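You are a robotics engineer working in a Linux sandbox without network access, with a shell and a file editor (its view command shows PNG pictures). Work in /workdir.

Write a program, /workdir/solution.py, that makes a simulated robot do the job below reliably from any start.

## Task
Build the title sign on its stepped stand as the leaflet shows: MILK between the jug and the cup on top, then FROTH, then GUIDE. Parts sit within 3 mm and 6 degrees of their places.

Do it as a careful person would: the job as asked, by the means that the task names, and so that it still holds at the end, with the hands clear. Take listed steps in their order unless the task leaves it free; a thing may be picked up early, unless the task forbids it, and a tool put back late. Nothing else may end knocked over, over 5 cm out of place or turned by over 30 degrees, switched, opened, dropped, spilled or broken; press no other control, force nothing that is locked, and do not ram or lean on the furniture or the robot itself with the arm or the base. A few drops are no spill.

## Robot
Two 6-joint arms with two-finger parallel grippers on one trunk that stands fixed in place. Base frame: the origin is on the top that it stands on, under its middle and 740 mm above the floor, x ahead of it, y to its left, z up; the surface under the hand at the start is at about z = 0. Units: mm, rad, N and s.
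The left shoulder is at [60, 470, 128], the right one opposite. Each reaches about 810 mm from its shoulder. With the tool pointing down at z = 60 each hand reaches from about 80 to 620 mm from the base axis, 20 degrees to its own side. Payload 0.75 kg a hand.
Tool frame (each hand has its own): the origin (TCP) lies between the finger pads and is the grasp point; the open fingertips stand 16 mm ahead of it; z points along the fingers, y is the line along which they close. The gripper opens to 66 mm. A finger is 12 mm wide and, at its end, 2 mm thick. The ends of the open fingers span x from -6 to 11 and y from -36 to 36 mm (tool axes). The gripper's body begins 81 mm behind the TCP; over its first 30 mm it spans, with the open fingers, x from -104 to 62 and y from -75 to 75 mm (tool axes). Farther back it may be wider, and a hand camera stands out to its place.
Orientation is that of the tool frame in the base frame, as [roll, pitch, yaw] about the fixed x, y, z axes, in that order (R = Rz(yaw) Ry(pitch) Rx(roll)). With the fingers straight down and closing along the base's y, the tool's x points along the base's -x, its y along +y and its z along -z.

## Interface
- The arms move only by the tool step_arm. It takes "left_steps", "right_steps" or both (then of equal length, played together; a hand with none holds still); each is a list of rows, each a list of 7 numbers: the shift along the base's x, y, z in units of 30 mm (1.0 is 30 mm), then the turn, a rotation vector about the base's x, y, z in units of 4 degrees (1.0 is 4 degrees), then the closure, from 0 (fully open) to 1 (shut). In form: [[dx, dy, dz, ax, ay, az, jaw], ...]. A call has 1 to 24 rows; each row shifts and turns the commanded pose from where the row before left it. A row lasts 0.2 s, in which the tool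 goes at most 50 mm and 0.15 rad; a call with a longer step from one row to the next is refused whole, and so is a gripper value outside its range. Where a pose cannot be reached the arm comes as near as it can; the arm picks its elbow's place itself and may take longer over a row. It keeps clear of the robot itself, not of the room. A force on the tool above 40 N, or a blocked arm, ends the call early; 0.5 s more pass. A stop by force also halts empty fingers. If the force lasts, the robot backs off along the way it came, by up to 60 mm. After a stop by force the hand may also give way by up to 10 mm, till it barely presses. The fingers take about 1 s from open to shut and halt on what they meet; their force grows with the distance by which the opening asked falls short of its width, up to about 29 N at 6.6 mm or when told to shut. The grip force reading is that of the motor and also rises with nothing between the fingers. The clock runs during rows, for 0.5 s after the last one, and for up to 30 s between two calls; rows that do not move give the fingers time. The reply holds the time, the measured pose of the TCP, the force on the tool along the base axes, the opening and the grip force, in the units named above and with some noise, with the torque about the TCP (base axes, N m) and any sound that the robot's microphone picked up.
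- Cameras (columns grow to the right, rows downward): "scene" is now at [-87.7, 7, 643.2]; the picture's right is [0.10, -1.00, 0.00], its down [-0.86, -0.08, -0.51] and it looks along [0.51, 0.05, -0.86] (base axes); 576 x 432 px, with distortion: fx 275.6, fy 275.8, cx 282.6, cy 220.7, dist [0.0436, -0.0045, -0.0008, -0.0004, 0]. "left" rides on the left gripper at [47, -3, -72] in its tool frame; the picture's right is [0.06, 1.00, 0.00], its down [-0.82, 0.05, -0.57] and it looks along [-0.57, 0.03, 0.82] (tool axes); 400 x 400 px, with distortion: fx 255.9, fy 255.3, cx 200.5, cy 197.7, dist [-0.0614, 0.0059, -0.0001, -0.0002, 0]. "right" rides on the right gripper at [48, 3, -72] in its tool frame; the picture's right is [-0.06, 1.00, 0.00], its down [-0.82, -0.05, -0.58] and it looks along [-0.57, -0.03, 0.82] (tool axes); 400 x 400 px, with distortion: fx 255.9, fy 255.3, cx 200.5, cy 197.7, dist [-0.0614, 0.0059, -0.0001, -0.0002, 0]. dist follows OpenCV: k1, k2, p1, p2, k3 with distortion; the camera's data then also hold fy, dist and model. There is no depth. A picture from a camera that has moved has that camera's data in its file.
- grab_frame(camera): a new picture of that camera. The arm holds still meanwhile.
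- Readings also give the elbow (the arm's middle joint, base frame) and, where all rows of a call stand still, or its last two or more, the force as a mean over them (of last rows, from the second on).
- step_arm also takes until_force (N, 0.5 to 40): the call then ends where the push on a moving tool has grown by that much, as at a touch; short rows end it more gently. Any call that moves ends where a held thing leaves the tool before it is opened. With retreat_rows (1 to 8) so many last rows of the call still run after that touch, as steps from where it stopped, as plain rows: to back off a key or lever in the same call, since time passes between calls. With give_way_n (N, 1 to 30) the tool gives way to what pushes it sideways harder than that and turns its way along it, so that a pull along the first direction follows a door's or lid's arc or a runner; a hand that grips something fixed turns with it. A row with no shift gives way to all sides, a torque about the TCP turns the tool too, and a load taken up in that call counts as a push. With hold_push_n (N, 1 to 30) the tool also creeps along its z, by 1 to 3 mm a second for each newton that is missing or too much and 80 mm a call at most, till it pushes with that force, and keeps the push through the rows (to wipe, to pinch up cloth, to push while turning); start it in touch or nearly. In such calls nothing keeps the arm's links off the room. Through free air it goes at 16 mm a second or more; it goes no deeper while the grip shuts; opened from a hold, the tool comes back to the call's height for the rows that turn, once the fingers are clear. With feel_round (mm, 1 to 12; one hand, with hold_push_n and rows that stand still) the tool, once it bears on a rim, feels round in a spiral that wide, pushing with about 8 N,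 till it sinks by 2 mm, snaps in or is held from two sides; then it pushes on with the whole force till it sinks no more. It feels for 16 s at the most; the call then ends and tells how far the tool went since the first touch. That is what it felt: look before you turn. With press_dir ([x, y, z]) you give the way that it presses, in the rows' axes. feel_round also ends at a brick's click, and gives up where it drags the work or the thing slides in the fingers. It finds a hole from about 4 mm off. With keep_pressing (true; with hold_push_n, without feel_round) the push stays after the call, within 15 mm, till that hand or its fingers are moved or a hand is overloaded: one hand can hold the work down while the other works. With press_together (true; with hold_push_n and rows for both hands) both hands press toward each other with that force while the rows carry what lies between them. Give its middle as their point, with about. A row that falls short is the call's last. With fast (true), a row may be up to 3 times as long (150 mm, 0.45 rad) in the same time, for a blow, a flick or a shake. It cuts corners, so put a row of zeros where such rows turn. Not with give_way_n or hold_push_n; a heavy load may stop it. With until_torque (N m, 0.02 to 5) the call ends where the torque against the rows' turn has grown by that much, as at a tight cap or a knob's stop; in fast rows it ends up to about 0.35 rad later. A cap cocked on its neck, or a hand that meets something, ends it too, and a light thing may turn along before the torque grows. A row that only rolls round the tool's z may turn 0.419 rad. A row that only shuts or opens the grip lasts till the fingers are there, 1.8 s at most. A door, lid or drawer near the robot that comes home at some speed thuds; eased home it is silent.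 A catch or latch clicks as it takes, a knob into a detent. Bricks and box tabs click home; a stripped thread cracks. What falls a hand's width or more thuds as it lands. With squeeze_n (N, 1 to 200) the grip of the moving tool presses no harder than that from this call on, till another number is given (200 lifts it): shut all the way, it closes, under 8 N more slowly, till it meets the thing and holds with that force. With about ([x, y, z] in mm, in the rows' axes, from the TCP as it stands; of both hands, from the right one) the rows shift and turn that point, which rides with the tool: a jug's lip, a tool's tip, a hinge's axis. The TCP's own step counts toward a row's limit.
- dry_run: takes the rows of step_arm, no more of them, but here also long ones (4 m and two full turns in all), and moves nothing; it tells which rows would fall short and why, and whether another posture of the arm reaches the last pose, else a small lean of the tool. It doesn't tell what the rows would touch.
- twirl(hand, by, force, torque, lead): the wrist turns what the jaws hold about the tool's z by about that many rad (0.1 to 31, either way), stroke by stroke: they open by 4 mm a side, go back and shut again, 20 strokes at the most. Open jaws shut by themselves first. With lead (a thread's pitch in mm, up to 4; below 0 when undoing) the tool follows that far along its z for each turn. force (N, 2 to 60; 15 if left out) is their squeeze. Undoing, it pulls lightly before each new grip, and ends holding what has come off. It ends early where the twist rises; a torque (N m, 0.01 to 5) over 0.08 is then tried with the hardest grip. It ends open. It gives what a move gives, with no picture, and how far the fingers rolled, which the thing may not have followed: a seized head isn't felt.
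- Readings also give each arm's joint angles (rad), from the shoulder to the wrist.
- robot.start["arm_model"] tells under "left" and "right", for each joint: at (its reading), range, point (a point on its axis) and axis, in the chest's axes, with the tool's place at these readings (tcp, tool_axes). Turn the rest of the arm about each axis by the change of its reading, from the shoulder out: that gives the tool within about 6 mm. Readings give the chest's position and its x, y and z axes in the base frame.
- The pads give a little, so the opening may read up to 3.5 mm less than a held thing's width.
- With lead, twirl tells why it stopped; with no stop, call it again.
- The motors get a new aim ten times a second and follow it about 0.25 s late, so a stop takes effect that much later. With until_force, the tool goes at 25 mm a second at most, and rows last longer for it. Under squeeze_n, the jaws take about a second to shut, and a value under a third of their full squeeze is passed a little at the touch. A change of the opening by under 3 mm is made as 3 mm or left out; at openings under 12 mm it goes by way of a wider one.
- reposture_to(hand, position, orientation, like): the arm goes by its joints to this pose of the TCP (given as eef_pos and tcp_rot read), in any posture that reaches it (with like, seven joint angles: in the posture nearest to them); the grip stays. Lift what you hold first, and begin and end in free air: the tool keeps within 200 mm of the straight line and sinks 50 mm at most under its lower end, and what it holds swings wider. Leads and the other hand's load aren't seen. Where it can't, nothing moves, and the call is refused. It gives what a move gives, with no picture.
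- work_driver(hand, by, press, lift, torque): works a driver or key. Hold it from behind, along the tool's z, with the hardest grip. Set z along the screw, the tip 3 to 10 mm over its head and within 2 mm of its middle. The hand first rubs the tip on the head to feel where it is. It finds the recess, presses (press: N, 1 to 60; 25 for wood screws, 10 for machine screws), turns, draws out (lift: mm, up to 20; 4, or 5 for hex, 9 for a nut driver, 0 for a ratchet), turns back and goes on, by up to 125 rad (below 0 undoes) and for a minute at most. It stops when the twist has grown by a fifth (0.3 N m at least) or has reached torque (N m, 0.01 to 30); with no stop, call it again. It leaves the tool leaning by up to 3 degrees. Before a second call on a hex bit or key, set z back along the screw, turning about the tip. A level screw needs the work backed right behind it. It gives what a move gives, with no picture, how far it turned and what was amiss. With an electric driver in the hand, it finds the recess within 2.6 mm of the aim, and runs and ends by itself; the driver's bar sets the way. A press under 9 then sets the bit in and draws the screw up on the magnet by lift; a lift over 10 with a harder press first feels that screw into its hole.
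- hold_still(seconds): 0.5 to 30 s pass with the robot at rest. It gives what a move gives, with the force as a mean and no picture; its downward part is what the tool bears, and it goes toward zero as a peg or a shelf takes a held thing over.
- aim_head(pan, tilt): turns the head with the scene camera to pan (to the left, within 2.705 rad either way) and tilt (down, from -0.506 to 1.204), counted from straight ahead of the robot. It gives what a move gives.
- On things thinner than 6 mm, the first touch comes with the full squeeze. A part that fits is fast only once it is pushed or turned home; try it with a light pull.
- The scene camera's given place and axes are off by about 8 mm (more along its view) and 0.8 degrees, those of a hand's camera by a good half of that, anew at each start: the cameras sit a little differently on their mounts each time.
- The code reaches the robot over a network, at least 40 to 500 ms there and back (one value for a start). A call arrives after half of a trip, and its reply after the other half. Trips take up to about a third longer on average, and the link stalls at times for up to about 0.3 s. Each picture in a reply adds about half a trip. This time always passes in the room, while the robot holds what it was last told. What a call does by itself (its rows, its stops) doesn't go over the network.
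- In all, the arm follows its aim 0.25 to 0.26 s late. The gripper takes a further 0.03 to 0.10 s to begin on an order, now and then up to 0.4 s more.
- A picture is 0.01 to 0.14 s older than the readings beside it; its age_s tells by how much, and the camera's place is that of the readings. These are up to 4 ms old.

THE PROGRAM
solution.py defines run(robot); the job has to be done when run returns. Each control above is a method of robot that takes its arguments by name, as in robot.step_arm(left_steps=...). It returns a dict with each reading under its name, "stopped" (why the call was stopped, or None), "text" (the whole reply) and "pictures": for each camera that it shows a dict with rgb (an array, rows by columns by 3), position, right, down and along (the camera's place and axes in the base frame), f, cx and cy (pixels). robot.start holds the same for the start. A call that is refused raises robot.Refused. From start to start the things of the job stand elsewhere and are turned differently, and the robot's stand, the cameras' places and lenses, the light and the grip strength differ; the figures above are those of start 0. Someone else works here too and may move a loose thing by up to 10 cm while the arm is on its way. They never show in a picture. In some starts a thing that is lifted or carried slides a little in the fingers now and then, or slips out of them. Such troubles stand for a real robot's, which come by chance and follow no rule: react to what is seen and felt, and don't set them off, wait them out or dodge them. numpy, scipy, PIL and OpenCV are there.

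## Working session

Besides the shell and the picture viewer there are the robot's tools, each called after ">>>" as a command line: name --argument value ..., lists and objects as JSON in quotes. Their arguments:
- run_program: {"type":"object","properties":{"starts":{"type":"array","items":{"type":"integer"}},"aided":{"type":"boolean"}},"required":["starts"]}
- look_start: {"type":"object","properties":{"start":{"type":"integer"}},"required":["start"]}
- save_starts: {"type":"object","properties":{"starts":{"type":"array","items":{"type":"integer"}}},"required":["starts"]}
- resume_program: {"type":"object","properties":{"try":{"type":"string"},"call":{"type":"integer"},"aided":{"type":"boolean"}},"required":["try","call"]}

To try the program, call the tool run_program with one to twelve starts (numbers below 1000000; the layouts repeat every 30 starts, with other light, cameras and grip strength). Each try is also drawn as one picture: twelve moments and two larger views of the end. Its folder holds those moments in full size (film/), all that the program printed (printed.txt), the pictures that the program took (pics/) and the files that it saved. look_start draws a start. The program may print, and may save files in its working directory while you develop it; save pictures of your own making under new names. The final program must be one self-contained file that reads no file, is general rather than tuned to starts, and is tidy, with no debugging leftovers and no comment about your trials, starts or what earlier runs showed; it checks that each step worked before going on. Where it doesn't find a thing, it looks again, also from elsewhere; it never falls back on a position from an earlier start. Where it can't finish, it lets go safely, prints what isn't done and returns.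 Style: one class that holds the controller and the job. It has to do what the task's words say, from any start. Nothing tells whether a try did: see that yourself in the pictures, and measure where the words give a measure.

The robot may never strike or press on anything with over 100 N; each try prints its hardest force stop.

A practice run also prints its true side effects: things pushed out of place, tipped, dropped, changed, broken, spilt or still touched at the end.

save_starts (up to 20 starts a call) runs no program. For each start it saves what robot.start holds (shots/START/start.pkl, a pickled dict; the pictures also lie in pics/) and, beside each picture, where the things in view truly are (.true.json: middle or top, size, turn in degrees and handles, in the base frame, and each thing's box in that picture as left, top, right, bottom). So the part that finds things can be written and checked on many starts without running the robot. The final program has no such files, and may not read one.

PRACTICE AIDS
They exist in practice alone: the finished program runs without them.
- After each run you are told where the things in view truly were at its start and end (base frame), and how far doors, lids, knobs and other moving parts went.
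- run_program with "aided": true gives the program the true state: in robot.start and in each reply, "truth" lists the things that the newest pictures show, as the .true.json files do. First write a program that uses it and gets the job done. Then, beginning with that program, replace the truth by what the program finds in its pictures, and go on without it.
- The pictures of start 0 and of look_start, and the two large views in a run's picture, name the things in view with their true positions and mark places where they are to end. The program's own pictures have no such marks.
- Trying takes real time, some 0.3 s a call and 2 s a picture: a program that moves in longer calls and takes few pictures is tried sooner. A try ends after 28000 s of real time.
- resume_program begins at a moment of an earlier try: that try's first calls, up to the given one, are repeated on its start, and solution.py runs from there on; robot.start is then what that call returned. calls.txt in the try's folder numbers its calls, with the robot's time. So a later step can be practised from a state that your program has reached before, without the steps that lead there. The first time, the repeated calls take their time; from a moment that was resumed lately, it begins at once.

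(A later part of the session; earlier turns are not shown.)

```bash
cd /workdir; cat src/j_handle.py src/k_job.py; cat devpart.py main_full.py main_drop.py
```

```text
    # ------------------------------------------------------------ handling

    def check(self, arm, thing):
        if not self.confirm(self.look(arm), thing):
            raise Setback('the %s is not where it was' % thing.kind)

    def lose(self, part, place):
        """Takes a part off the map, to be looked for near this place first."""
        self.take_off_map(part)
        self.mishap = True
        self.hints += [Record(paint=paint, place=np.r_[place[:2], 25], merit=2.0)
                       for paint, kinds in PAINTED.items() if part.kind in kinds]

    def offset(self, arm, pose):
        """The held part's pose, seen from the given one."""
        return inv(pose) @ self.tool(arm) @ arm.hold

    def take(self, arm, part, grip):
        """Grips a part and lifts it clear."""
        def aim(distance):
            return frame(distance * approach(grip, part.pose)) @ part.pose @ grip.entry

        arm.grip, arm.opening = grip, grip.width + grip.play
        self.travel(arm, aim(45))
        for distance in (22, 18):
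            if not self.confirm(self.look(arm), part):
                self.lose(part, middle(part))
                raise Setback('the %s is not where it was' % part.kind)
            self.settle(arm, aim(distance), 2, tries=2)
        if norm(self.settle(arm, aim(0), 1.2)) > 5:
            raise Setback('the fingers did not get down around the %s' % part.kind)
        self.set_jaws(arm, 0)
        if arm.width < THICK - 4 or abs(arm.width + 0.8 - grip.width) > 2.5 and not grip.rough:
            self.set_jaws(arm, grip.width + grip.play)
            self.loosen(part, 3, 5)
            raise Setback('the fingers did not close on the %s' % part.kind)
        ideal = inv(grip.pose)
        arm.held, arm.hold = part, nudge(ideal, gap(inv(self.tool(arm)) @ part.pose, ideal) * (1, 0, 1, 0, 1, 0))
        if part.parent is not None:
            self.loosen(list(ancestry(part))[-1], 1, 0.5)
        self.take_off_map(part)
        arm.pressed, arm.unsure = False, grip.rough
        self.glide(arm, [shift(z=18) @ self.tool(arm), shift(z=45) @ self.tool(arm)])
        self.look(arm)

    def release(self, arm, pose, doubt, parent=None):
        """Lets go of the part at this pose and draws back; returns a view of it."""
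        part, arm.held = arm.held, None
        self.put_on_map(part, pose, *doubt, parent)
        self.set_jaws(arm, min(arm.width + 1 + OPEN_TO_LEAVE, FULL_OPENING))
        self.glide(arm, [frame(distance * approach(arm.grip, pose)) @ self.tool(arm) for distance in (18, 40)])
        self.set_jaws(arm, max(50, arm.opening))
        if arm.unsure:
            self.lose(part, middle(part))
        return self.look(arm)

    def set_down(self, arm, pose):
        """Lowers the held part till it rests on the table, and lets go."""
        def aim(height):
            return shift(z=height) @ pose @ inv(arm.hold)

        def miss():
            return gap(self.tool(arm) @ arm.hold, pose)

        part = arm.held
        self.bad_spots.append(pose[:2, 3])
        self.travel(arm, aim(35))
        self.look(arm)
        self.settle(arm, aim(20 if arm.unsure else 8), 2, arm.hold[:3, 3], 3)
        for height in (10, 3, -4, -10) if arm.unsure else (-6, -10):
            self.glide(arm, [aim(height)], 3, False)
            if miss()[2] > height + 3:
                break
        if miss()[2] > 5 and not arm.unsure:
            arm.unsure = True
            raise Setback('the %s does not come down on the table' % part.kind)
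        view = self.release(arm, nudge(pose, miss() * (1, 1, 0, 0, 0, 1)), (2, 2))
        if not arm.unsure and not self.confirm(view, part):
            self.lose(part, middle(part))
            raise Setback('the %s did not stay as it was put down' % part.kind)
        self.bad_spots.pop()

    def put_aside(self):
        """Frees the hand of what it holds, on a bare spot of the table."""
        arm = self.holder
        if arm is None:
            return
        part, grip = arm.held, self.present_grip()
        as_held = frame(axes=(self.tool(arm) @ arm.hold)[:3, :3])
        as_held = shift(z=-apply(as_held, part.shape.points)[:, 2].min()) @ as_held
        for rests in (rests_of(part), [as_held]):
            spots = self.free_spots(part, rests)[:900]
            costs = [cost + self.resting_cost(arm, grip, part, pose) for cost, pose in spots]
            if min(costs, default=np.inf) < np.inf:
                return self.set_down(arm, spots[np.argmin(costs)][1])
            arm.unsure = True
        raise Setback('no room to put the %s down' % part.kind)

    def bring_out(self, part):
        """Moves a piece that is hard to get at, or lies awry, to the open table."""
        choices = product(self.arms, grips_for(part.kind) + rough_grips(part), [part], [part.pose])
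        ways = self.ways(self.resting_cost, choices, None)[:40]
        if not ways:
            raise Setback('the %s cannot be reached' % part.kind)
        way = ways[7 * self.failures[part.kind] % len(ways)]
        self.failures[part.kind] += 1
        self.take(way.arm, part, way.grip)
        self.put_aside()

    def come_over(self, arm, aim, support):
        """Brings the held part over its support, looking first from above the whole stand."""
        lowest = apply(aim() @ arm.hold, arm.held.shape.low)[2]
        top = max(apply(thing.pose, thing.shape.high)[2] for thing in self.family(self.stand))
        joints = self.joints(arm, aim())
        high = None if joints is None else self.raised(arm, joints, top + 15 - lowest)
        if high is not None and top > lowest:
            self.travel(arm, self.tool(arm, high))
            self.check(arm, self.stand)
        self.travel(arm, aim())
        self.check(arm, support)

    def insert_piece(self, arm, seat):
        """Dips a corner of the tab into the slot, slides it into the slot's corner and rights it."""
        rail, facing = self.placed[seat[0], None], arm.grip.facing

        def aim(x, y, height, tip=5):
            return (self.seat_poses(seat)[0] @ shift(facing * x, -y, height + TAB) @ tipped(facing, tip)
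                    @ inv(arm.hold))

        def standing_out():
            return self.offset(arm, self.seat_poses(seat)[0])[2, 3]

        self.come_over(arm, lambda: aim(-1.5, -1.5, 22), rail)
        for attempt in range(4):
            self.glide(arm, [aim(-1.5, -1.5, 5)])
            self.check(arm, rail)
            self.settle(arm, aim(-1.5, -1.5, 4), 0.8, apply(arm.hold, (0, 0, -TAB)))
            self.glide(arm, [aim(-1.5, -1.5, -3), aim(2.5, 2.5, -4), aim(2, 2, -8, 3)], 3, False)
            for radius in (2, 4):
                if standing_out() > TAB - 3:
                    self.glide(arm, [aim(x, y, -6, 3) for x, y in circle(radius)], 3, False)
            if standing_out() <= TAB - 3:
                self.glide(arm, [aim(0, 0, -TAB - 2, 0)], 3, False)
                if standing_out() > 1:
                    self.glide(arm, [aim(x, y, -TAB - 5, 0) for x, y in circle(1.5) + [(0, 0)]], 3, False)
                self.absorb(self.snap(arm))
                if standing_out() < (5 if attempt else 2.5):
                    return self.release(arm, self.seat_poses(seat)[0], IN_SLOT, rail)
            self.glide(arm, [shift(z=TAB + 6 - standing_out()) @ self.tool(arm)], 6)
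        raise Setback('the %s does not go into its slot' % arm.held.kind)

    def seat_rail(self, arm, seat, goal):
        """Lowers the rail on to its pegs and rubs it round till both holes have dropped over them."""
        stand, way_round = self.stand, turn(z=180 * (goal[:3, 0] @ self.stand.pose[:3, 0] < 0))

        def aim(x, y, height, yaw=0.0, roll=4):
            return (self.seat_poses(seat)[0] @ shift(x, y, height) @ turn(x=roll * (seat[0] > 0), z=yaw)
                    @ way_round @ inv(arm.hold))

        def heights():
            return apply(self.offset(arm, self.seat_poses(seat)[0]), [(-PEG_X, 0, 0), (PEG_X, 0, 0)])[:, 2]

        self.come_over(arm, lambda: aim(0, 0, 36), stand)
        for _ in range(4):
            self.glide(arm, [aim(0, 0, 19)])
            self.check(arm, stand)
            self.settle(arm, aim(0, 0, 18), 0.8, arm.hold[:3, 3])
            self.glide(arm, [aim(0, 0, 5)], 3, False)
            for radius in (1.5, 3, 4.5, 3, 1.5):
                if heights().mean() < 2.5:
                    break
                depth = heights().mean() - 7
                self.glide(arm, [aim(x, y, depth, 0.4 * (-1) ** i) for i, (x, y) in enumerate(circle(radius))],
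                           3, False)
            self.glide(arm, [aim(0, 0, max(heights().mean() - 6, -3), roll=2)], 3, False)
            self.look(arm)
            if heights().max() < 4:
                return self.release(arm, self.seat_poses(seat)[0] @ way_round, ON_PEGS, stand)
            self.glide(arm, [shift(z=19 - heights().min()) @ self.tool(arm)], 6)
            self.look(arm)
        raise Setback('the rail does not go over its pegs')

    def judge(self, seat, views):
        """The pose of a placed part that the views support best, its seat being given the benefit."""
        part = self.placed[seat]
        others = [thing for thing in self.things if thing is not part]
        copy, rail = make_thing(part.kind, part.pose), is_rail(part)
        goal = min(self.seat_poses(seat), key=lambda pose: apart(pose, part.pose)[1])

        def support(pose):
            results = [best_fit(view, copy, others, [pose], spread(pose, 1, 0.4 if rail else 2)) for view in views]
            return Record(pose=pose, evidence=sum(result[0] for result in results if np.isfinite(result[0])),
                          score=max(result[1] for result in results), seated=pose is goal)

        best = support(goal)
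        best.evidence += 10 + 0.2 * abs(best.evidence)
        for view, height in product(views, (0, 4, 8, 12)):
            _, score, pose = best_fit(view, copy, others, [shift(z=height) @ goal],
                                      spread(goal, 2, (2, 1, 1) if rail else 3))
            if score > SEEN and norm(gap(pose, goal) / np.repeat((3, 6 * DEG), 3)) > 1:
                best = max(best, support(pose), key=lambda result: result.evidence)
        return best

    # ------------------------------------------------------------ the job

    @property
    def holder(self):
        return next((arm for arm in self.arms if arm.held), None)

    def spare(self, seat):
        return [part for part in self.all_of(kind_for(seat)) if not among(part, self.placed.values())]

    def survey(self):
        self.head_survey()
        for arm in self.arms:
            self.calibrate(arm)
        self.find_pieces()

    def clear_round_stand(self):
        """Moves the loose pieces that the finished rows would hem in."""
        self.put_aside()
        for part in self.all_of(*GLYPHS):
            if part.parent is None and clearance(middle(part)[None], [self.stand]) < 50:
                self.bring_out(part)

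    def fill(self, seat, patient):
        """Brings a part to a seat, by way of the table if the grip has to change.

        While patient, it leaves a piece that is hemmed in till others are out of the way.
        """
        kind = kind_for(seat)
        for _ in range(5):
            if self.holder and (self.holder.unsure or self.holder.held.kind != kind):
                self.put_aside()
            if not self.holder and not self.spare(seat):
                self.head_survey() if seat[1] is None else self.find_pieces()
                if not self.spare(seat):
                    raise Setback('the %s cannot be found' % kind)
            move = self.plan(seat)
            if move is None:
                if self.holder:
                    self.put_aside()
                elif seat[1] is None or patient and not self.mishap:
                    return
                else:
                    self.bring_out(self.spare(seat)[0])
                continue
            arm, part, grip = move.start.arm, move.start.part, move.start.grip
            attempt = [(seat, arm.name, grip.facing), (seat, arm.name, id(grip.entry))]
            self.failures.update(attempt)
            if not arm.held:
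                self.take(arm, part, grip)
            if move.final:
                view = self.seat_rail(arm, seat, move.goal) if seat[1] is None else self.insert_piece(arm, seat)
                self.placed[seat] = part
                return self.accept(seat, [view])
            self.set_down(arm, move.goal)
            self.failures.subtract(attempt)
        raise Setback('no good grip on the %s' % kind)

    def accept(self, seat, views):
        """Keeps a part as placed only if the views show it in its seat."""
        part = self.placed[seat]
        verdict = self.judge(seat, views)
        if verdict.score < SEEN:
            self.lose(part, middle(part))
            raise Setback('the %s is not to be seen in its place' % part.kind)
        if not verdict.seated:
            del self.placed[seat]
            self.put_on_map(part, verdict.pose, (1, 1, 1), (1, 1, 1), part.parent)
            raise Setback('the %s does not sit right' % part.kind)

    def recover(self):
        """Draws the hands up and looks the table over again."""
        for arm in self.arms:
            above = None if arm.parked else self.raised(arm, arm.joints, 40)
            if above is not None:
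                self.follow(arm, [above], 12)
        self.head_survey()
        if self.holder:
            self.holder.pressed = True
            self.look(self.holder)

    def persist(self, step, *arguments, tries=6):
        """Runs a step, and again after each setback; tells whether it got done."""
        for attempt in range(tries):
            try:
                if attempt:
                    self.recover()
                step(*arguments)
                return True
            except Setback as setback:
                print('Setback:', setback)
        return False

    def review(self):
        """Looks at the sign from the front with both hands; a piece that isn't right counts as not placed."""
        self.head_survey()
        views = []
        for arm, x in product(self.arms, (70, 0)):
            views.append(self.look_at(apply(self.stand.pose, (-x * arm.side, 0, 95)), 210,
                                      heading(self.stand.pose) + 90 - 20 * arm.side, 42, [arm]))
        for seat in [seat for seat in self.placed if seat[1] is not None]:
            try:
                self.accept(seat, views)
            except Setback as setback:
                print('Setback:', setback)

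    def build(self):
        if self.persist(self.survey):
            self.persist(self.clear_round_stand, tries=3)
            for round_ in range(3):
                before = len(self.placed)
                for seat in SEATS:
                    if seat not in self.placed and (seat[1] is None or (seat[0], None) in self.placed):
                        self.persist(self.fill, seat, round_ == 0)
                progress = len(self.placed) > before
                self.persist(self.put_aside, tries=3)
                self.persist(self.review, tries=2)
                if len(self.placed) == len(SEATS) or round_ and not progress:
                    break
        self.persist(self.park, *self.arms, tries=3)
        undone = [kind_for(seat) for seat in SEATS if seat not in self.placed]
        print('Not in place: ' + ', '.join(undone) if undone else 'The sign is built.')

# ======================= development only
import os, json, pickle, time, io, sys, traceback
np.set_printoptions(precision=2,suppress=True,linewidth=220)
def draw(view,things,scale=2,blockers=None):
    im=cv2.resize(view.rgb[:,:,::-1].copy(),None,fx=scale,fy=scale,interpolation=cv2.INTER_CUBIC)
    if things:
        e=visible_edges(view,things,blockers or things)
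        for p,o in zip(e.pixels,e.owner):
            cv2.circle(im,tuple(int(x) for x in np.round(((p+.5)*scale-.5)*4)),3,(255,0,255) if things[o].parent is view else (0,0,255),-1,cv2.LINE_AA,2)
    return np.ascontiguousarray(im[::-1,::-1]) if view.size[0]==400 else im
def grid(ims,cols,out='/workdir/tmp/a.png'):
    ims=list(ims)
    while len(ims)%cols: ims.append(ims[0]*0)
    cv2.imwrite(out,np.vstack([np.hstack(ims[i:i+cols]) for i in range(0,len(ims),cols)]))
_gf=grips_for
def grips_for(k):
    gs=_gf(k)
    if not hasattr(gs[0],'key'):
        for i,g in enumerate(gs): g.key=(k,i)
    return gs
class P(pickle.Pickler):
    def persistent_id(s,o):
        if type(o) is Record:
            for k,v in SHAPES.items():
                if v is o: return ('shape',k)
            if hasattr(o,'facing'):
                if hasattr(o,'key') and o is grips_for(o.key[0])[o.key[1]]: return ('grip',)+o.key
class U(pickle.Unpickler):
    def persistent_load(s,p): return SHAPES[p[1]] if p[0]=='shape' else grips_for(p[1])[min(p[2],len(grips_for(p[1]))-1)]
def fmt(T): return '(%.0f %.0f %.0f y%.0f t%.0f)'%(*T[:3,3],heading(T),np.arccos(np.clip(T[2,2],-1,1))/DEG)
def g6(a,b): g=gap(inv(b)@a,np.eye(4)); return np.r_[g[:3],g[3:]/DEG].round(1)
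class Link:
    def __init__(s,robot): s.r=robot; s.start=robot.start; s.Refused=robot.Refused; s.calls=0; s.time=0
    def __getattr__(s,name):
        def call(**k):
            s.calls+=1; r=getattr(s.r,name)(**k); s.time=r.get('time',s.time)
            if r.get('stopped'): LOG('STOP call',s.calls,r['stopped'][:150])
            return r
        return call
def LOG(*a):
    with open('log.txt','a') as f: print(*a,file=f)
class Dev(SignBuilder):
    n=0; pending=None
    def dump(s,name,*extra):
        d={k:v for k,v in s.__dict__.items() if k not in('robot','pending')}; d['clutter']=s.clutter.astype(np.uint16)
        keep=[(v,v.image,v.edge_maps) for v in list(extra)+[a.held.parent for a in s.arms if a.held and a.held.parent] if hasattr(v,'image')]
        for v,_,_ in keep: v.image=v.edge_maps=None
        with open(name+'.pkl','wb') as f: P(f).dump((d,extra))
        for v,a,b in keep: v.image=a; v.edge_maps=b
    @classmethod
    def load(c,path,robot=None):
        s=c.__new__(c); d,extra=U(open(path,'rb')).load(); s.__dict__.update(d); s.robot=robot; s.clutter=s.clutter.astype(float)
        for v in extra:
            if hasattr(v,'rgb'): v.image=v.rgb.astype(np.float32)
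        s.mishap=getattr(s,'mishap',False); s.bad_spots=getattr(s,'bad_spots',[])
        for a in s.arms: a.pressed=getattr(a,'pressed',False); a.unsure=getattr(a,'unsure',False)
        return (s,*extra)
    def save(s,view,name=''):
        im=draw(view,s.things+view.riders); cv2.putText(im,'%d %s'%(view.n,name),(5,24),0,.8,(0,255,255),2)
        cv2.imwrite('d%03d.jpg'%view.n,im,[1,85])
    def snap(s,arm):
        v=super().snap(arm); v.n=s.n; s.n+=1; s.dump('v%03d'%v.n,v); return v
    def absorb(s,v):
        first=not hasattr(v,'p0')
        if not hasattr(v,'n'): v.n=s.n; s.n+=1; s.dump('v%03d'%v.n,v)
        if first: v.p0=v.pose
        super().absorb(v); th=s.showing(v); name=[f.name for f in traceback.extract_stack() if f.name not in('absorb','look','look_at','head_view')][-1]
        if th:
            sc,c=agreement(v,th,s.things+v.riders)
            if first or v.arm: LOG('  view',v.n,v.arm.name[0] if v.arm else 'h',name,'c%d t%.0f'%(s.robot.calls,s.robot.time),'sc %.2f'%(sc@c/c.sum()),g6(v.pose,v.p0),'low:',*['%s %.2f/%d'%(t.kind,a,b) for t,a,b in zip(th,sc,c) if a<.5 and b>25])
        v.name=name; s.save(v,name)
    def track_held(s,v):
        h=v.arm.hold; sc=super().track_held(v); LOG('     held %.2f'%sc,g6(v.arm.hold,h)); s.save(v,getattr(v,'name','')); return sc
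    def confirm(s,v,t):
        F=s.family(s.stand) if among(s.stand,ancestry(t)) and t.kind not in GLYPHS else [t]; a=s.score(v,*F); r=super().confirm(v,t); LOG('     confirm',t.kind,'%.2f -> %.2f'%(a,s.score(v,*F)),'own %.2f'%s.score(v,t)); s.save(v,'confirm '+t.kind); return r
    def identify(s,v,g):
        r=super().identify(v,g); LOG('     identify',*['%s %.0f %.2f %s;'%(k,e,sc,fmt(p)) for e,sc,p,k in r[:4]]); return r
    def inspect(s,lead):
        LOG(' inspect',lead.paint,lead.place.round(),'%.1f'%lead.merit); return super().inspect(lead)
    def put_on_map(s,t,pose,*a,**k):
        if t.state is None: LOG('     + %s %s'%(t.kind,fmt(pose)))
        return super().put_on_map(t,pose,*a,**k)
    def o6(s,arm,pose): g=gap(s.offset(arm,pose),np.eye(4)); return np.r_[g[:3],g[3:]/DEG].round(1)
    goal=seat=None
    def plan(s,seat):
        t0=time.process_time(); s.dump('plan%03d'%s.n); m=super().plan(seat); s.seat=seat
        if m is None: return LOG('PRINT Setback: noplan',kind_for(seat))
        g=m.start.grip
        LOG('PLAN c%d t%.0f'%(s.robot.calls,s.robot.time),seat,kind_for(seat),m.start.arm.name,'final' if m.final else 'spot '+fmt(m.goal),'cost %.1f f%d lean %.0f at'%(m.cost,g.facing,np.arccos(-g.entry[2,2])/DEG),apply(g.pose,FINGERTIP).round(),'cpu %.1f'%(time.process_time()-t0)); s.seat=seat; return m
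    def settle(s,arm,pose,*a,**k):
        c=s.robot.calls; m=super().settle(arm,pose,*a,**k); LOG('     settle',m.round(1),s.robot.calls-c); return m
    def glide(s,arm,poses,pace=12.,free=True):
        super().glide(arm,poses,pace,free)
        if not free and arm.held:
            G=min(s.seat_poses(s.seat),key=lambda p:apart(p,s.tool(arm)@arm.hold)[1]) if s.goal is None else s.goal
            a=gap(inv(G)@poses[-1]@arm.hold,np.eye(4)); LOG('     press%d'%len(poses),a[:3].round(1),'->',s.o6(arm,G))
    def set_jaws(s,arm,o):
        super().set_jaws(arm,o)
        if o==0: LOG('     shut',arm.width)
    def set_down(s,arm,pose):
        s.goal=pose
        try: super().set_down(arm,pose)
        finally: s.goal=None
    def judge(s,seat,views):
        r=super().judge(seat,views); G=min(s.seat_poses(seat),key=lambda p:apart(p,r.pose)[1])
        if len(views)==1 or not r.seated or r.score<.6: LOG('     misfit',kind_for(seat),'%.2f'%r.score,g6(r.pose,G),not r.seated)
        return r
    def take(s,arm,part,g):
        LOG('     take',part.kind,arm.name,fmt(part.pose),'w%.0f cost %.1f'%(g.width,g.cost),'ROUGH'*g.rough); return super().take(arm,part,g)
def print(*a,_p=print,**k):
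    if 'file' not in k: LOG('PRINT',*a)
    if 'file' in k or not str(a[0]).startswith(('Setback','While')): _p(*a,**k)
def run(robot):
    s=Dev(Link(robot))
    try: s.build()
    except Exception: print(traceback.format_exc()[-900:])
    s.dump('end'); print('t',s.robot.time,'calls',s.robot.calls,'views',s.n,'cpu %.0f'%time.process_time())
START=int(os.getcwd().split('start')[-1]) if 'start' in os.getcwd() else 0
class Dropper(Dev):
    """opens the fingers at a random moment of a carry"""
    victim=None
    def arm_drop(s,rs): s.victim=[rs.choice([0,1,1,1,1,2]),rs.uniform(.15,1)]
    def send(s,arm,commands):
        if s.victim and arm.held and len(commands)>3 and s.carrying:
            if s.victim[0]==0:
                k=max(1,int(len(commands)*s.victim[1])); s.victim=None; super().send(arm,commands[:k]); o=arm.opening; arm.opening=min(66,arm.width+12)
                s.robot.step_arm(**{arm.name+'_steps':s.rows(arm,[arm.command]*3)}); arm.opening=o
                LOG('PRINT Setback: INJECTED',arm.held.kind,fmt(s.tool(arm)@arm.hold)); return super().send(arm,[arm.command])
            s.victim[0]-=1
        super().send(arm,commands)
    def set_jaws(s,arm,o):
        s.carrying=o==0; super().set_jaws(arm,o)
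class Collect(Dropper):
    def build(s):
        rs=np.random.RandomState(START); s.persist(s.survey); s.persist(s.clear_round_stand,tries=3)
        for seat in SEATS[:6]: s.persist(s.fill,seat,True,tries=2)
        for seat in [(1,2),(1,0),(0,0),(2,3),(1,1),(2,0),(1,4)]:
            if not s.spare(seat): continue
            s.arm_drop(rs); s.hints=[]; s.persist(s.fill,seat,True,tries=1)
            if not s.hints: continue
            try:
                s.recover(); p=s.hints[0].place.copy(); p[2]=60 if clearance(p[None],[s.stand])<10 else 25; idx=[]
                for az in (-50,0,50): idx.append(s.look_at(p,200,az,65).n)
                r=s.robot.hold_still(seconds=.5); LOG('DROPPED',kind_for(seat),p.round().tolist(),idx,[(t['centre'],t['yaw'],t['tilt']) for t in r.get('truth',{}).get('things',r.get('truth',[])) if t['name'].lower() in('letter '+kind_for(seat).lower(),) or kind_for(seat)=='jug' and 'jug' in t['name']] if isinstance(r.get('truth'),dict) else [(t['centre'],t['yaw'],t['tilt']) for t in r.get('truth',[]) if t['name'].lower()=='letter '+kind_for(seat).lower() or kind_for(seat)=='jug' and 'jug' in t['name']])
            except Exception as e: LOG('PRINT collect',repr(e))
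        s.park(*s.arms)
def run(robot):
    s=(Collect if START>=1000 else Dev)(Link(robot))
    try: s.build()
    except Exception: print(traceback.format_exc()[-900:])
    s.dump('end'); print('t',s.robot.time,'calls',s.robot.calls,'views',s.n,'cpu %.0f'%time.process_time())
```

```bash
cd /workdir; cat st.py; for r in runs/018_start* runs/020_start*; do echo "== $r"; awk '/^PLAN/{p=($0~/rail/); if(p) print $0} p&&/press|misfit|Setback/{print}' $r/log.txt | awk '/^PLAN/{if(n)print "   presses",n, last; n=0; print substr($0,1,100); next} /press/{n++; last=$0; next} {print "   presses",n,last; n=0; print}' | cut -c1-150 | grep -v misfit; done 2>&1 | head -230
```

```text
"""compact per-part summary of a run's log: st.py RUNGLOB [filter]"""
import sys,glob,re
for d in sorted(glob.glob('/workdir/runs/'+sys.argv[1])):
    print('==',d.split('/')[-1]); cur=None; out=[]; view=0
    for l in open(d+'/log.txt'):
        w=l.split()
        if not w: continue
        if w[0]=='view': view=w[1]
        if w[0]=='PLAN':
            m=re.match(r'PLAN (c\d+) t\d+ \(.*?\) (\S+) (\S)\S+ (final|spot)(.*) cost (\S+) f(\S+) lean (\S+)',l)
            out.append('%s v%s %s %s%s f%s/%s:'%(m[1],view,m[2],m[3],'' if m[4]=='final' else ' SPOT',m[7],m[8]))
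        elif not out: out.append('')
        elif w[0]=='confirm' and float(w[4])<.55: out[-1]+=' ?%s%s@%s'%(w[1][:2],w[4][1:],view)
        elif w[0]=='held' and float(w[1])<.55: out[-1]+=' ?held%s@%s'%(w[1][1:],view)
        elif w[0].startswith('press'): out[-1]+=' %s%.0f'%('' if w[0] in('press1','press3') else 'o',float(l.split('->')[1].replace('[',' ').replace(']',' ').split()[2]))
        elif w[0]=='misfit': out[-1]+=' =%s%s'%(w[2][1:],' OFF@'+view if w[-1]=='True' else '')
        elif w[0]=='PRINT': out[-1]+=' !'+' '.join(w[2:9])+'@'+str(view)
        elif w[0]=='STOP': out[-1]+=' STOP'+w[2]
    for o in out:
        if len(sys.argv)<3 or re.search(sys.argv[2],o): print(o[:230])
== runs/018_start0
PLAN c42 t98 (2, None) rail5 left final cost 0.0 f-1 lean 0 at [0. 0. 7.] cpu 0.7
   presses 3      press1 [ 0.  0. -3.] -> [-0.2 -0.3  0.5 -2.8  0.4  0. ]
PLAN c67 t143 (1, None) rail5 right final cost 0.7 f1 lean 10 at [20.  0.  7.] cpu 0.4
   presses 5      press1 [ 0.  0. -3.] -> [ 0.1 -0.   1.3  2.1  0.9 -0. ]
PLAN c100 t209 (0, None) rail6 right final cost 2.0 f1 lean 20 at [20.  0.  7.] cpu 0.6
   presses 4      press1 [ 0.  0. -3.] -> [ 0.5 -0.2  0.6  0.4  0.2  0.4]
== runs/018_start1
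PLAN c44 t114 (2, None) rail5 right final cost 0.0 f1 lean 0 at [0. 0. 7.] cpu 0.8
   presses 7      press1 [ 0.  0. -3.] -> [-0.9  0.4  2.1  2.3  0.6  0.1]
PLAN c83 t201 (1, None) rail5 right final cost 0.2 f1 lean 10 at [0. 0. 7.] cpu 0.6
   presses 3      press1 [ 0. -0. -3.] -> [-0.2 -0.   1.   2.7  0.2  0. ]
PLAN c111 t250 (0, None) rail6 right final cost 0.8 f1 lean 20 at [0. 0. 7.] cpu 0.5
   presses 3      press1 [-0. -0. -3.] -> [ 0.  -0.4  1.  -0.1  0.5  0.4]
== runs/018_start10
PLAN c115 t128 (2, None) rail5 left final cost 0.0 f-1 lean 0 at [0. 0. 7.] cpu 0.9
   presses 3      press1 [-0. -0. -3.] -> [-0.2  0.5  0.4  2.4 -0.   0.1]
PLAN c201 t178 (1, None) rail5 right final cost 2.6 f-1 lean 0 at [-20.   0.   7.] cpu 0.7
   presses 3      press1 [ 0. -0. -3.] -> [-0.2  0.2  0.7 -2.5  0.   0.1]
PLAN c230 t234 (0, None) rail6 left final cost 0.3 f-1 lean 10 at [0. 0. 7.] cpu 0.8
   presses 4      press1 [-0.  0. -3.] -> [ 0.8  0.4  0.7  0.3 -0.3 -0. ]
== runs/018_start11
PLAN c67 t88 (2, None) rail5 left final cost 0.2 f-1 lean 10 at [0. 0. 7.] cpu 0.8
   presses 3      press1 [ 0.  0. -3.] -> [ 0.4 -0.2  0.3  2.2 -0.3 -0. ]
PLAN c146 t129 (1, None) rail5 right final cost 48.5 f1 lean 0 at [-60.   0.   7.] cpu 1.2
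   presses 4      press1 [-0.  0. -3.] -> [ 0.1  0.2  0.6 -2.4 -0.4  0.4]
PLAN c178 t184 (0, None) rail6 right final cost 0.9 f1 lean 20 at [0. 0. 7.] cpu 0.6
   presses 3      press1 [-0.  0. -3.] -> [ 0.8 -0.5  1.   0.3  0.3 -0.1]
== runs/018_start12
PLAN c48 t102 (2, None) rail5 right final cost 0.0 f1 lean 0 at [0. 0. 7.] cpu 0.7
   presses 4      press1 [ 0. -0. -3.] -> [0.3 0.1 0.  2.5 0.2 0.1]
PLAN c75 t146 (1, None) rail5 left final cost 3.1 f-1 lean 30 at [-20.   0.   7.] cpu 0.5
   presses 28      press1 [-0.  -0.   0.9] -> [ 2.1  1.3  9.5  3.1 -0.3 -0.4]
PRINT Setback: the rail does not go over its pegs
PLAN c173 t370 (1, None) rail5 left final cost 9.9 f-1 lean 30 at [-20.   0.   7.] cpu 0.4
   presses 28      press1 [ 0.  -0.   0.5] -> [ 1.9  0.8  9.   2.9 -0.5 -0.9]
PRINT Setback: the rail does not go over its pegs
PLAN c266 t584 (1, None) rail5 left spot (145 -35 0 y-90 t0) cost 15.6 f-1 lean 30 at [-20.   0.   7
   presses 1      press1 [ 0. -0. -6.] -> [ 3.4 -2.5  0.3  0.  -0.9 -0.7]
PLAN c274 t600 (1, None) rail5 right final cost 0.0 f1 lean 0 at [0. 0. 7.] cpu 0.6
   presses 5      press1 [-0. -0. -3.] -> [ 0.4 -0.4  2.2  2.6  0.4  0.1]
PLAN c308 t659 (0, None) rail6 right final cost 0.8 f1 lean 10 at [20.  0.  7.] cpu 0.5
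   presses 5      press1 [-0. -0. -3.] -> [ 0.4 -0.7  1.   0.2  0.5  0.4]
== runs/018_start2
PLAN c48 t100 (2, None) rail5 left final cost 0.2 f-1 lean 10 at [0. 0. 7.] cpu 0.9
   presses 4      press1 [ 0.  0. -3.] -> [ 0.9 -0.6 -0.2  1.9 -0.2  0.1]
PLAN c80 t146 (1, None) rail5 left final cost 0.9 f-1 lean 20 at [0. 0. 7.] cpu 0.5
   presses 5      press1 [ 0.  0. -3.] -> [ 0.9  1.   3.1  2.8 -0.1  0.6]
PLAN c111 t193 (0, None) rail6 right final cost 2.3 f1 lean 20 at [20.  0.  7.] cpu 0.6
   presses 7      press1 [-0. -0. -3.] -> [0.8 0.8 1.6 0.  0.1 0.2]
== runs/018_start23
PLAN c46 t117 (2, None) rail5 right final cost 0.0 f1 lean 0 at [0. 0. 7.] cpu 0.8
   presses 3      press1 [ 0.  0. -3.] -> [0.3 0.  0.2 2.4 0.4 0.2]
PLAN c76 t164 (1, None) rail5 right final cost 0.0 f1 lean 0 at [0. 0. 7.] cpu 0.5
   presses 0      press1 [ 0.  0. -3.] -> [0.3 0.  0.2 2.4 0.4 0.2]
PRINT Setback: the rail5 is not where it was
PLAN c86 t184 (1, None) rail5 right final cost 2.3 f-1 lean 0 at [20.  0.  7.] cpu 0.6
   presses 3      press1 [-0.  0. -3.] -> [ 0.2 -0.6  0.5  2.5  0.1  0.1]
PLAN c117 t245 (0, None) rail6 right final cost 0.7 f1 lean 10 at [0. 0. 7.] cpu 0.6
   presses 4      press1 [ 0. -0. -3.] -> [ 0.1 -0.5  0.7 -0.2  0.4  0.3]
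== runs/018_start24
PLAN c51 t109 (2, None) rail5 left final cost 0.0 f-1 lean 0 at [0. 0. 7.] cpu 1.0
   presses 6      press1 [ 0. -0. -3.] -> [ 1.2 -0.2 -1.3  1.9 -0.4 -0.2]
PLAN c88 t174 (1, None) rail5 right final cost 0.3 f1 lean 10 at [0. 0. 7.] cpu 0.7
   presses 4      press1 [ 0. -0. -3.] -> [ 0.6 -0.5  0.7  2.2  0.3 -0.2]
PLAN c127 t236 (0, None) rail6 left final cost 0.0 f-1 lean 0 at [0. 0. 7.] cpu 0.7
   presses 4      press1 [ 0.  0. -3.] -> [ 0.6 -0.1  0.2  0.  -0.1 -0. ]
== runs/018_start27
PLAN c45 t99 (2, None) rail5 right final cost 0.0 f1 lean 0 at [0. 0. 7.] cpu 0.7
   presses 3      press1 [ 0. -0. -3.] -> [ 0.3 -0.2  0.1  1.7  0.  -0. ]
PLAN c73 t137 (1, None) rail5 left final cost 1.1 f-1 lean 20 at [0. 0. 7.] cpu 0.4
   presses 3      press1 [-0. -0. -3.] -> [-0.1  0.6  2.1  2.9 -0.   0.1]
PLAN c102 t184 (0, None) rail6 right final cost 1.2 f1 lean 20 at [0. 0. 7.] cpu 0.5
   presses 3      press1 [-0. -0. -3.] -> [ 0.7 -0.3  0.7  0.4 -0.1  0. ]
== runs/018_start28
PLAN c46 t109 (2, None) rail5 left final cost 0.1 f-1 lean 0 at [0. 0. 7.] cpu 0.8
   presses 5      press1 [-0.  0. -3.] -> [-0.7 -0.1  0.4 -2.9 -0.1 -0.1]
PLAN c76 t171 (1, None) rail5 right final cost 1.0 f1 lean 10 at [20.  0.  7.] cpu 0.5
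   presses 3      press1 [ 0. -0. -3.] -> [ 0.5 -0.2  1.4  2.4  0.3 -0.2]
PLAN c102 t219 (0, None) rail6 right final cost 2.5 f1 lean 30 at [20.  0.  7.] cpu 0.5
   presses 0      press1 [ 0. -0. -3.] -> [ 0.5 -0.2  1.4  2.4  0.3 -0.2]
PRINT Setback: the part slipped out of the fingers
PLAN c117 t246 (0, None) rail6 left final cost 2.7 f-1 lean 30 at [-20.   0.   7.] cpu 0.6
   presses 3      press1 [ 0.  0. -3.] -> [ 0.2 -0.3  0.3  0.1 -0.2  0.1]
== runs/018_start4
PLAN c78 t136 (2, None) rail5 right final cost 0.0 f1 lean 0 at [0. 0. 7.] cpu 0.7
   presses 6      press1 [-0. -0. -3.] -> [0.7 0.2 1.6 2.4 0.2 0.2]
PLAN c117 t200 (1, None) rail5 left final cost 3.1 f-1 lean 30 at [-20.   0.   7.] cpu 0.5
   presses 28      press1 [-0.  0. -2.] -> [ 1.2  1.8  6.3  2.9 -0.7  0.3]
PRINT Setback: the rail does not go over its pegs
PLAN c215 t419 (1, None) rail5 left final cost 9.7 f-1 lean 30 at [-20.   0.   7.] cpu 0.3
   presses 28      press1 [0.  0.  2.3] -> [ 3.4 -1.4  8.9  2.2 -0.4 -0. ]
PRINT Setback: the rail does not go over its pegs
PLAN c306 t629 (1, None) rail5 left spot (145 -70 0 y-150 t0) cost 15.0 f-1 lean 30 at [-20.   0.   
   presses 1      press1 [-0. -0. -6.] -> [-0.4  0.7  1.   0.6 -0.1  0.1]
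PLAN c316 t649 (1, None) rail5 right final cost 0.0 f1 lean 0 at [0. 0. 7.] cpu 0.6
   presses 4      press1 [-0.  0. -3.] -> [0.1 0.6 1.1 2.5 0.6 0.2]
PLAN c349 t701 (0, None) rail6 right final cost 2.6 f1 lean 30 at [20.  0.  7.] cpu 0.4
   presses 3      press1 [ 0. -0. -3.] -> [ 0.3 -0.1  0.5  0.   0.4 -0. ]
== runs/018_start7
PLAN c43 t107 (2, None) rail5 right final cost 0.0 f1 lean 0 at [0. 0. 7.] cpu 0.7
   presses 6      press1 [-0. -0. -3.] -> [-0.2  0.4  0.6  2.4  0.2  0.3]
PLAN c80 t174 (1, None) rail5 right final cost 4.9 f1 lean 30 at [40.  0.  7.] cpu 0.4
   presses 28      press1 [-0.  -0.   2.2] -> [-0.1  1.6 10.6  2.7  0.5  0.6]
PRINT Setback: the rail does not go over its pegs
PLAN c178 t385 (1, None) rail5 right final cost 10.6 f1 lean 30 at [40.  0.  7.] cpu 0.3
   presses 21      press1 [-0.  -0.  -0.8] -> [-0.  -4.3  6.5  3.   0.2  1.4]
PRINT Setback: the stand is not where it was
PLAN c255 t558 (1, None) rail5 right spot (110 70 0 y-60 t0) cost 16.5 f1 lean 30 at [40.  0.  7.] c
   presses 1      press1 [ 0. -0. -6.] -> [-0.7  2.4  1.3  0.6  0.5 -0.3]
PLAN c266 t579 (1, None) rail5 right final cost 0.0 f-1 lean 0 at [0. 0. 7.] cpu 0.6
   presses 3      press1 [-0. -0. -3.] -> [0.7 0.7 0.8 2.6 0.1 0.2]
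PLAN c295 t624 (0, None) rail6 right final cost 0.3 f1 lean 10 at [0. 0. 7.] cpu 0.5
   presses 9      press1 [-0.  0. -3.] -> [ 0.2 -0.4  0.1  0.3  0.1  0.2]
== runs/020_start1001
PLAN c77 t129 (2, None) rail5 left final cost 0.6 f-1 lean 0 at [-20.   0.   5.] cpu 0.8
   presses 3      press1 [-0. -0. -3.] -> [-0.3 -0.   1.4  2.6 -0.1 -0.1]
PLAN c158 t182 (1, None) rail5 right final cost 48.6 f1 lean 0 at [-60.   0.   5.] cpu 1.2
   presses 5      press1 [-0. -0. -3.] -> [-0.2  0.8  0.6 -2.5 -0.  -0.1]
PLAN c192 t260 (0, None) rail6 right final cost 1.6 f1 lean 10 at [20.  0.  5.] cpu 0.7
   presses 4      press1 [ 0. -0. -3.] -> [ 0.5 -0.2  0.8 -0.1  0.4  0. ]
== runs/020_start1021
PLAN c59 t156 (2, None) rail5 right final cost 0.0 f1 lean 0 at [0. 0. 5.] cpu 0.8
   presses 3      press1 [ 0.  0. -3.] -> [ 0.4 -0.6  0.2  2.4  0.2  0.2]
PLAN c86 t211 (1, None) rail5 right final cost 0.5 f1 lean 0 at [20.  0.  5.] cpu 0.6
   presses 3      press1 [ 0. -0. -3.] -> [-0.3 -0.4  0.1  2.1  0.2 -0. ]
PLAN c116 t261 (0, None) rail6 right final cost 1.4 f1 lean 10 at [20.  0.  5.] cpu 0.5
   presses 3      press1 [ 0. -0. -3.] -> [-0.2  0.1  1.1  0.3  0.7 -0.1]
== runs/020_start1034
PLAN c59 t135 (2, None) rail5 right final cost 0.0 f1 lean 0 at [0. 0. 5.] cpu 0.7
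   presses 6      press1 [ 0.  0. -3.] -> [ 0.1 -0.1  2.1  2.3  0.2 -0. ]
PLAN c96 t208 (1, None) rail5 left final cost 0.1 f-1 lean 0 at [0. 0. 5.] cpu 0.6
   presses 3      press1 [ 0.  0. -3.] -> [ 0.7 -0.1  0.6  2.2 -0.9 -0.1]
PLAN c123 t260 (0, None) rail6 left final cost 1.2 f-1 lean 10 at [0. 0. 5.] cpu 0.7
   presses 5      press1 [-0.  0. -3.] -> [ 1.1  0.4  0.5 -0.1 -0.2  0.1]
== runs/020_start1035
PLAN c55 t136 (2, None) rail5 right final cost 0.0 f-1 lean 0 at [0. 0. 5.] cpu 0.9
   presses 3      press1 [ 0.  0. -3.] -> [-0.4  0.4 -0.1 -2.3  0.   0.2]
PLAN c80 t180 (1, None) rail5 left final cost 3.4 f-1 lean 10 at [-40.   0.   5.] cpu 0.6
   presses 3      press1 [ 0. -0. -3.] -> [-0.3  0.7  2.3  3.2 -0.2  0.2]
PLAN c110 t227 (0, None) rail6 right final cost 0.1 f1 lean 0 at [0. 0. 5.] cpu 0.7
   presses 2      press1 [-0.  0. -3.] -> [-0.6  0.1  0.3 -0.3 -0.3  0.1]
== runs/020_start1036
PLAN c45 t113 (2, None) rail5 right final cost 0.0 f1 lean 0 at [0. 0. 5.] cpu 0.8
   presses 0 
PRINT Setback: the rail5 is not where it was
PLAN c59 t134 (2, None) rail5 right final cost 0.0 f-1 lean 0 at [0. 0. 5.] cpu 0.8
   presses 5      press1 [-0. -0. -3.] -> [ 0.6  0.6  0.2  2.6  0.2 -0.1]
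PLAN c94 t193 (1, None) rail5 left final cost 5.1 f-1 lean 20 at [-40.   0.   5.] cpu 0.5
   presses 28      press1 [-0.  -0.   0.3] -> [ 2.3  1.7  8.5  3.4 -0.3 -0.1]
PRINT Setback: the rail does not go over its pegs
PLAN c197 t419 (1, None) rail5 left final cost 7.0 f-1 lean 20 at [-37.   0.   3.] cpu 0.4
   presses 28      press1 [ 0.  -0.   5.8] -> [ 0.5 -3.1 12.7  2.  -0.8  0.4]
PRINT Setback: the rail does not go over its pegs
   presses 1      press1 [ 0. -0. -6.] -> [ 0.3  0.6  1.3 -0.4 -0.3  0.2]
PLAN c299 t645 (0, None) rail6 right final cost 0.7 f1 lean 0 at [-20.   0.   5.] cpu 0.6
   presses 4      press1 [ 0.  0. -3.] -> [-0.2  0.3  0.8 -0.1 -0.6  0.2]
== runs/020_start1037
PLAN c67 t129 (2, None) rail5 right final cost 0.0 f1 lean 0 at [0. 0. 5.] cpu 0.8
   presses 4      press1 [ 0. -0. -3.] -> [ 0.5 -0.3  1.3  2.1  0.5  0. ]
PLAN c104 t185 (1, None) rail5 left final cost 1.2 f-1 lean 10 at [-20.   0.   5.] cpu 0.6
   presses 3      press1 [ 0. -0. -3.] -> [-0.4  0.9  2.4  3.  -0.4  0.3]
PLAN c131 t237 (0, None) rail6 right final cost 0.9 f1 lean 10 at [0. 0. 5.] cpu 0.8
   presses 4      press1 [-0.  0. -3.] -> [ 0.2 -0.7  0.1  0.1  0.3  0.1]
== runs/020_start13
PLAN c62 t132 (2, None) rail5 right final cost 0.0 f1 lean 0 at [0. 0. 5.] cpu 0.8
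   presses 3      press1 [-0. -0. -3.] -> [-0.  -0.1  0.2  2.5  0.4 -0.1]
PLAN c107 t188 (1, None) rail5 right final cost 4.9 f1 lean 0 at [-60.   0.   5.] cpu 0.6
   presses 5      press1 [-0. -0. -3.] -> [-0.2  0.9  1.8 -2.3 -0.6  0.2]
PLAN c144 t262 (0, None) rail6 right final cost 1.9 f-1 lean 10 at [-20.   0.   5.] cpu 0.6
   presses 3      press1 [-0. -0. -3.] -> [-0.2  0.1  0.8 -0.2 -0.2  0.1]
== runs/020_start3
PLAN c50 t137 (2, None) rail5 right final cost 0.1 f1 lean 0 at [0. 0. 5.] cpu 0.8
   presses 5      press1 [ 0.  0. -3.] -> [ 0.2 -0.2  2.  -2.8 -0.3  0. ]
PLAN c84 t209 (1, None) rail5 left final cost 1.1 f-1 lean 10 at [-20.   0.   5.] cpu 0.5
   presses 3      press1 [ 0. -0. -3.] -> [ 0.  -0.2  0.7  3.  -0.  -0.1]
PLAN c114 t264 (0, None) rail6 left final cost 3.7 f-1 lean 20 at [-20.   0.   5.] cpu 0.6
   presses 4      press1 [ 0.  0. -3.] -> [ 0.7  0.   0.8 -0.2 -0.3 -0. ]
== runs/020_start5
PLAN c87 t243 (2, None) rail5 right final cost 0.0 f1 lean 0 at [0. 0. 5.] cpu 0.7
   presses 0 
PRINT Setback: the part slipped out of the fingers
PLAN c105 t272 (2, None) rail5 right final cost 3.0 f-1 lean 0 at [0. 0. 5.] cpu 0.7
   presses 0 
PRINT Setback: out of reach
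PLAN c115 t292 (2, None) rail5 left final cost 3.3 f-1 lean 20 at [-20.   0.   5.] cpu 0.7
   presses 22      press1 [-0.  -0.   3.6] -> [ 1.3  0.1  7.7  2.5 -0.3 -0. ]
PRINT Setback: the rail does not go over its pegs
PLAN c204 t474 (2, None) rail5 left final cost 7.0 f-1 lean 20 at [-20.  -0.   8.] cpu 0.3
   presses 24      press1 [ 0. -0. -3.] -> [ 0.4 -0.3  5.8  2.8 -0.2 -0.5]
PRINT Setback: the rail does not go over its pegs
PLAN c290 t674 (2, None) rail5 left final cost 14.0 f-1 lean 20 at [-19.   0.  10.] cpu 1.0
   presses 26      press1 [ 0.   0.  -2.6] -> [ 4.   0.   7.8  2.7 -1.1  0. ]
PRINT Setback: the rail does not go over its pegs
PLAN c383 t894 (2, None) rail5 left spot (145 -70 0 y-120 t0) cost 15.0 f-1 lean 20 at [-18.  -0.  1
   presses 1      press1 [ 0. -0. -6.] -> [ 2.3  0.7  0.1  0.1 -0.6  0.1]
PLAN c392 t912 (2, None) rail5 left final cost 3.6 f1 lean 20 at [20.  0.  5.] cpu 0.9
   presses 28      press1 [ 0.   0.  -1.7] -> [-2.1  0.7  8.  -2.9  0.5  0.1]
PRINT Setback: the rail does not go over its pegs
PLAN c507 t1134 (1, None) rail5 left spot (180 175 0 y-120 t0) cost 17.0 f1 lean 20 at [19. -0.  6.]
   presses 1      press1 [ 0.  0. -6.] -> [-0.8 -0.1 -0.2  0.2  0.2 -0.4]
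PLAN c517 t1158 (1, None) rail5 right final cost 0.0 f1 lean 0 at [0. 0. 5.] cpu 0.7
   presses 3      press1 [ 0.  0. -3.] -> [ 1.1 -0.5  2.   2.3  0.4 -0.1]
PLAN c547 t1206 (0, None) rail6 right final cost 0.4 f1 lean 0 at [0. 0. 5.] cpu 0.5
   presses 3      press1 [ 0. -0. -3.] -> [-0.5  0.   0.4 -0.1 -0.2  0. ]
== runs/020_start6
PLAN c58 t116 (2, None) rail5 left final cost 0.4 f-1 lean 0 at [0. 0. 5.] cpu 0.8
   presses 3      press1 [ 0.  0. -3.] -> [ 0.2 -0.2  0.1  2.6 -0.4  0.2]
PLAN c96 t159 (1, None) rail5 right final cost 2.1 f-1 lean 10 at [-20.   0.   5.] cpu 0.6
   presses 11      press1 [ 0.  0. -3.] -> [-0.1 -0.2  2.4 -3.2 -0.5 -0.2]
PLAN c147 t264 (0, None) rail6 left final cost 4.7 f-1 lean 20 at [-20.   0.   5.] cpu 0.6
   presses 0      press1 [ 0.  0. -3.] -> [-0.1 -0.2  2.4 -3.2 -0.5 -0.2]
PRINT Setback: something is in the way of the hand
PLAN c174 t302 (0, None) rail6 left final cost 8.1 f-1 lean 20 at [-20.  -0.   4.] cpu 0.2
   presses 5      press1 [ 0. -0. -3.] -> [ 0.7  0.6  0.6 -0.1 -0.1 -0.1]
== runs/020_start8
PLAN c52 t125 (2, None) rail5 right final cost 0.0 f1 lean 0 at [0. 0. 5.] cpu 0.8
   presses 3      press1 [-0.  0. -3.] -> [ 0.5 -0.6  1.2  2.4  0.1  0. ]
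PLAN c79 t161 (1, None) rail5 right final cost 0.0 f1 lean 0 at [0. 0. 5.] cpu 0.5
   presses 4      press1 [ 0.  0. -3.] -> [-0.4 -0.2  1.3  2.5  0.2 -0.1]
PLAN c109 t205 (0, None) rail6 right final cost 1.0 f1 lean 10 at [0. 0. 5.] cpu 0.6
   presses 5      press1 [ 0.  0. -3.] -> [ 0.6 -0.5  2.3  0.3  0.3  0.1]
== runs/020_start9
PLAN c45 t105 (2, None) rail5 right final cost 0.0 f1 lean 0 at [0. 0. 5.] cpu 0.9
   presses 6      press1 [-0. -0. -3.] -> [-1.1 -0.2 -0.2  2.3  0.4  0.1]
PLAN c82 t166 (1, None) rail5 left final cost 3.6 f-1 lean 20 at [-20.   0.   5.] cpu 0.5
   presses 14      press1 [ 0.   0.  -2.7] -> [ 0.5  0.7  4.6  3.1 -0.2  0.2]
PLAN c137 t282 (0, None) rail6 right final cost 2.5 f1 lean 10 at [20.  0.  5.] cpu 0.6
   presses 3      press1 [ 0. -0. -3.] -> [ 0.1 -1.2  0.2  0.3  0.2  0. ]
```

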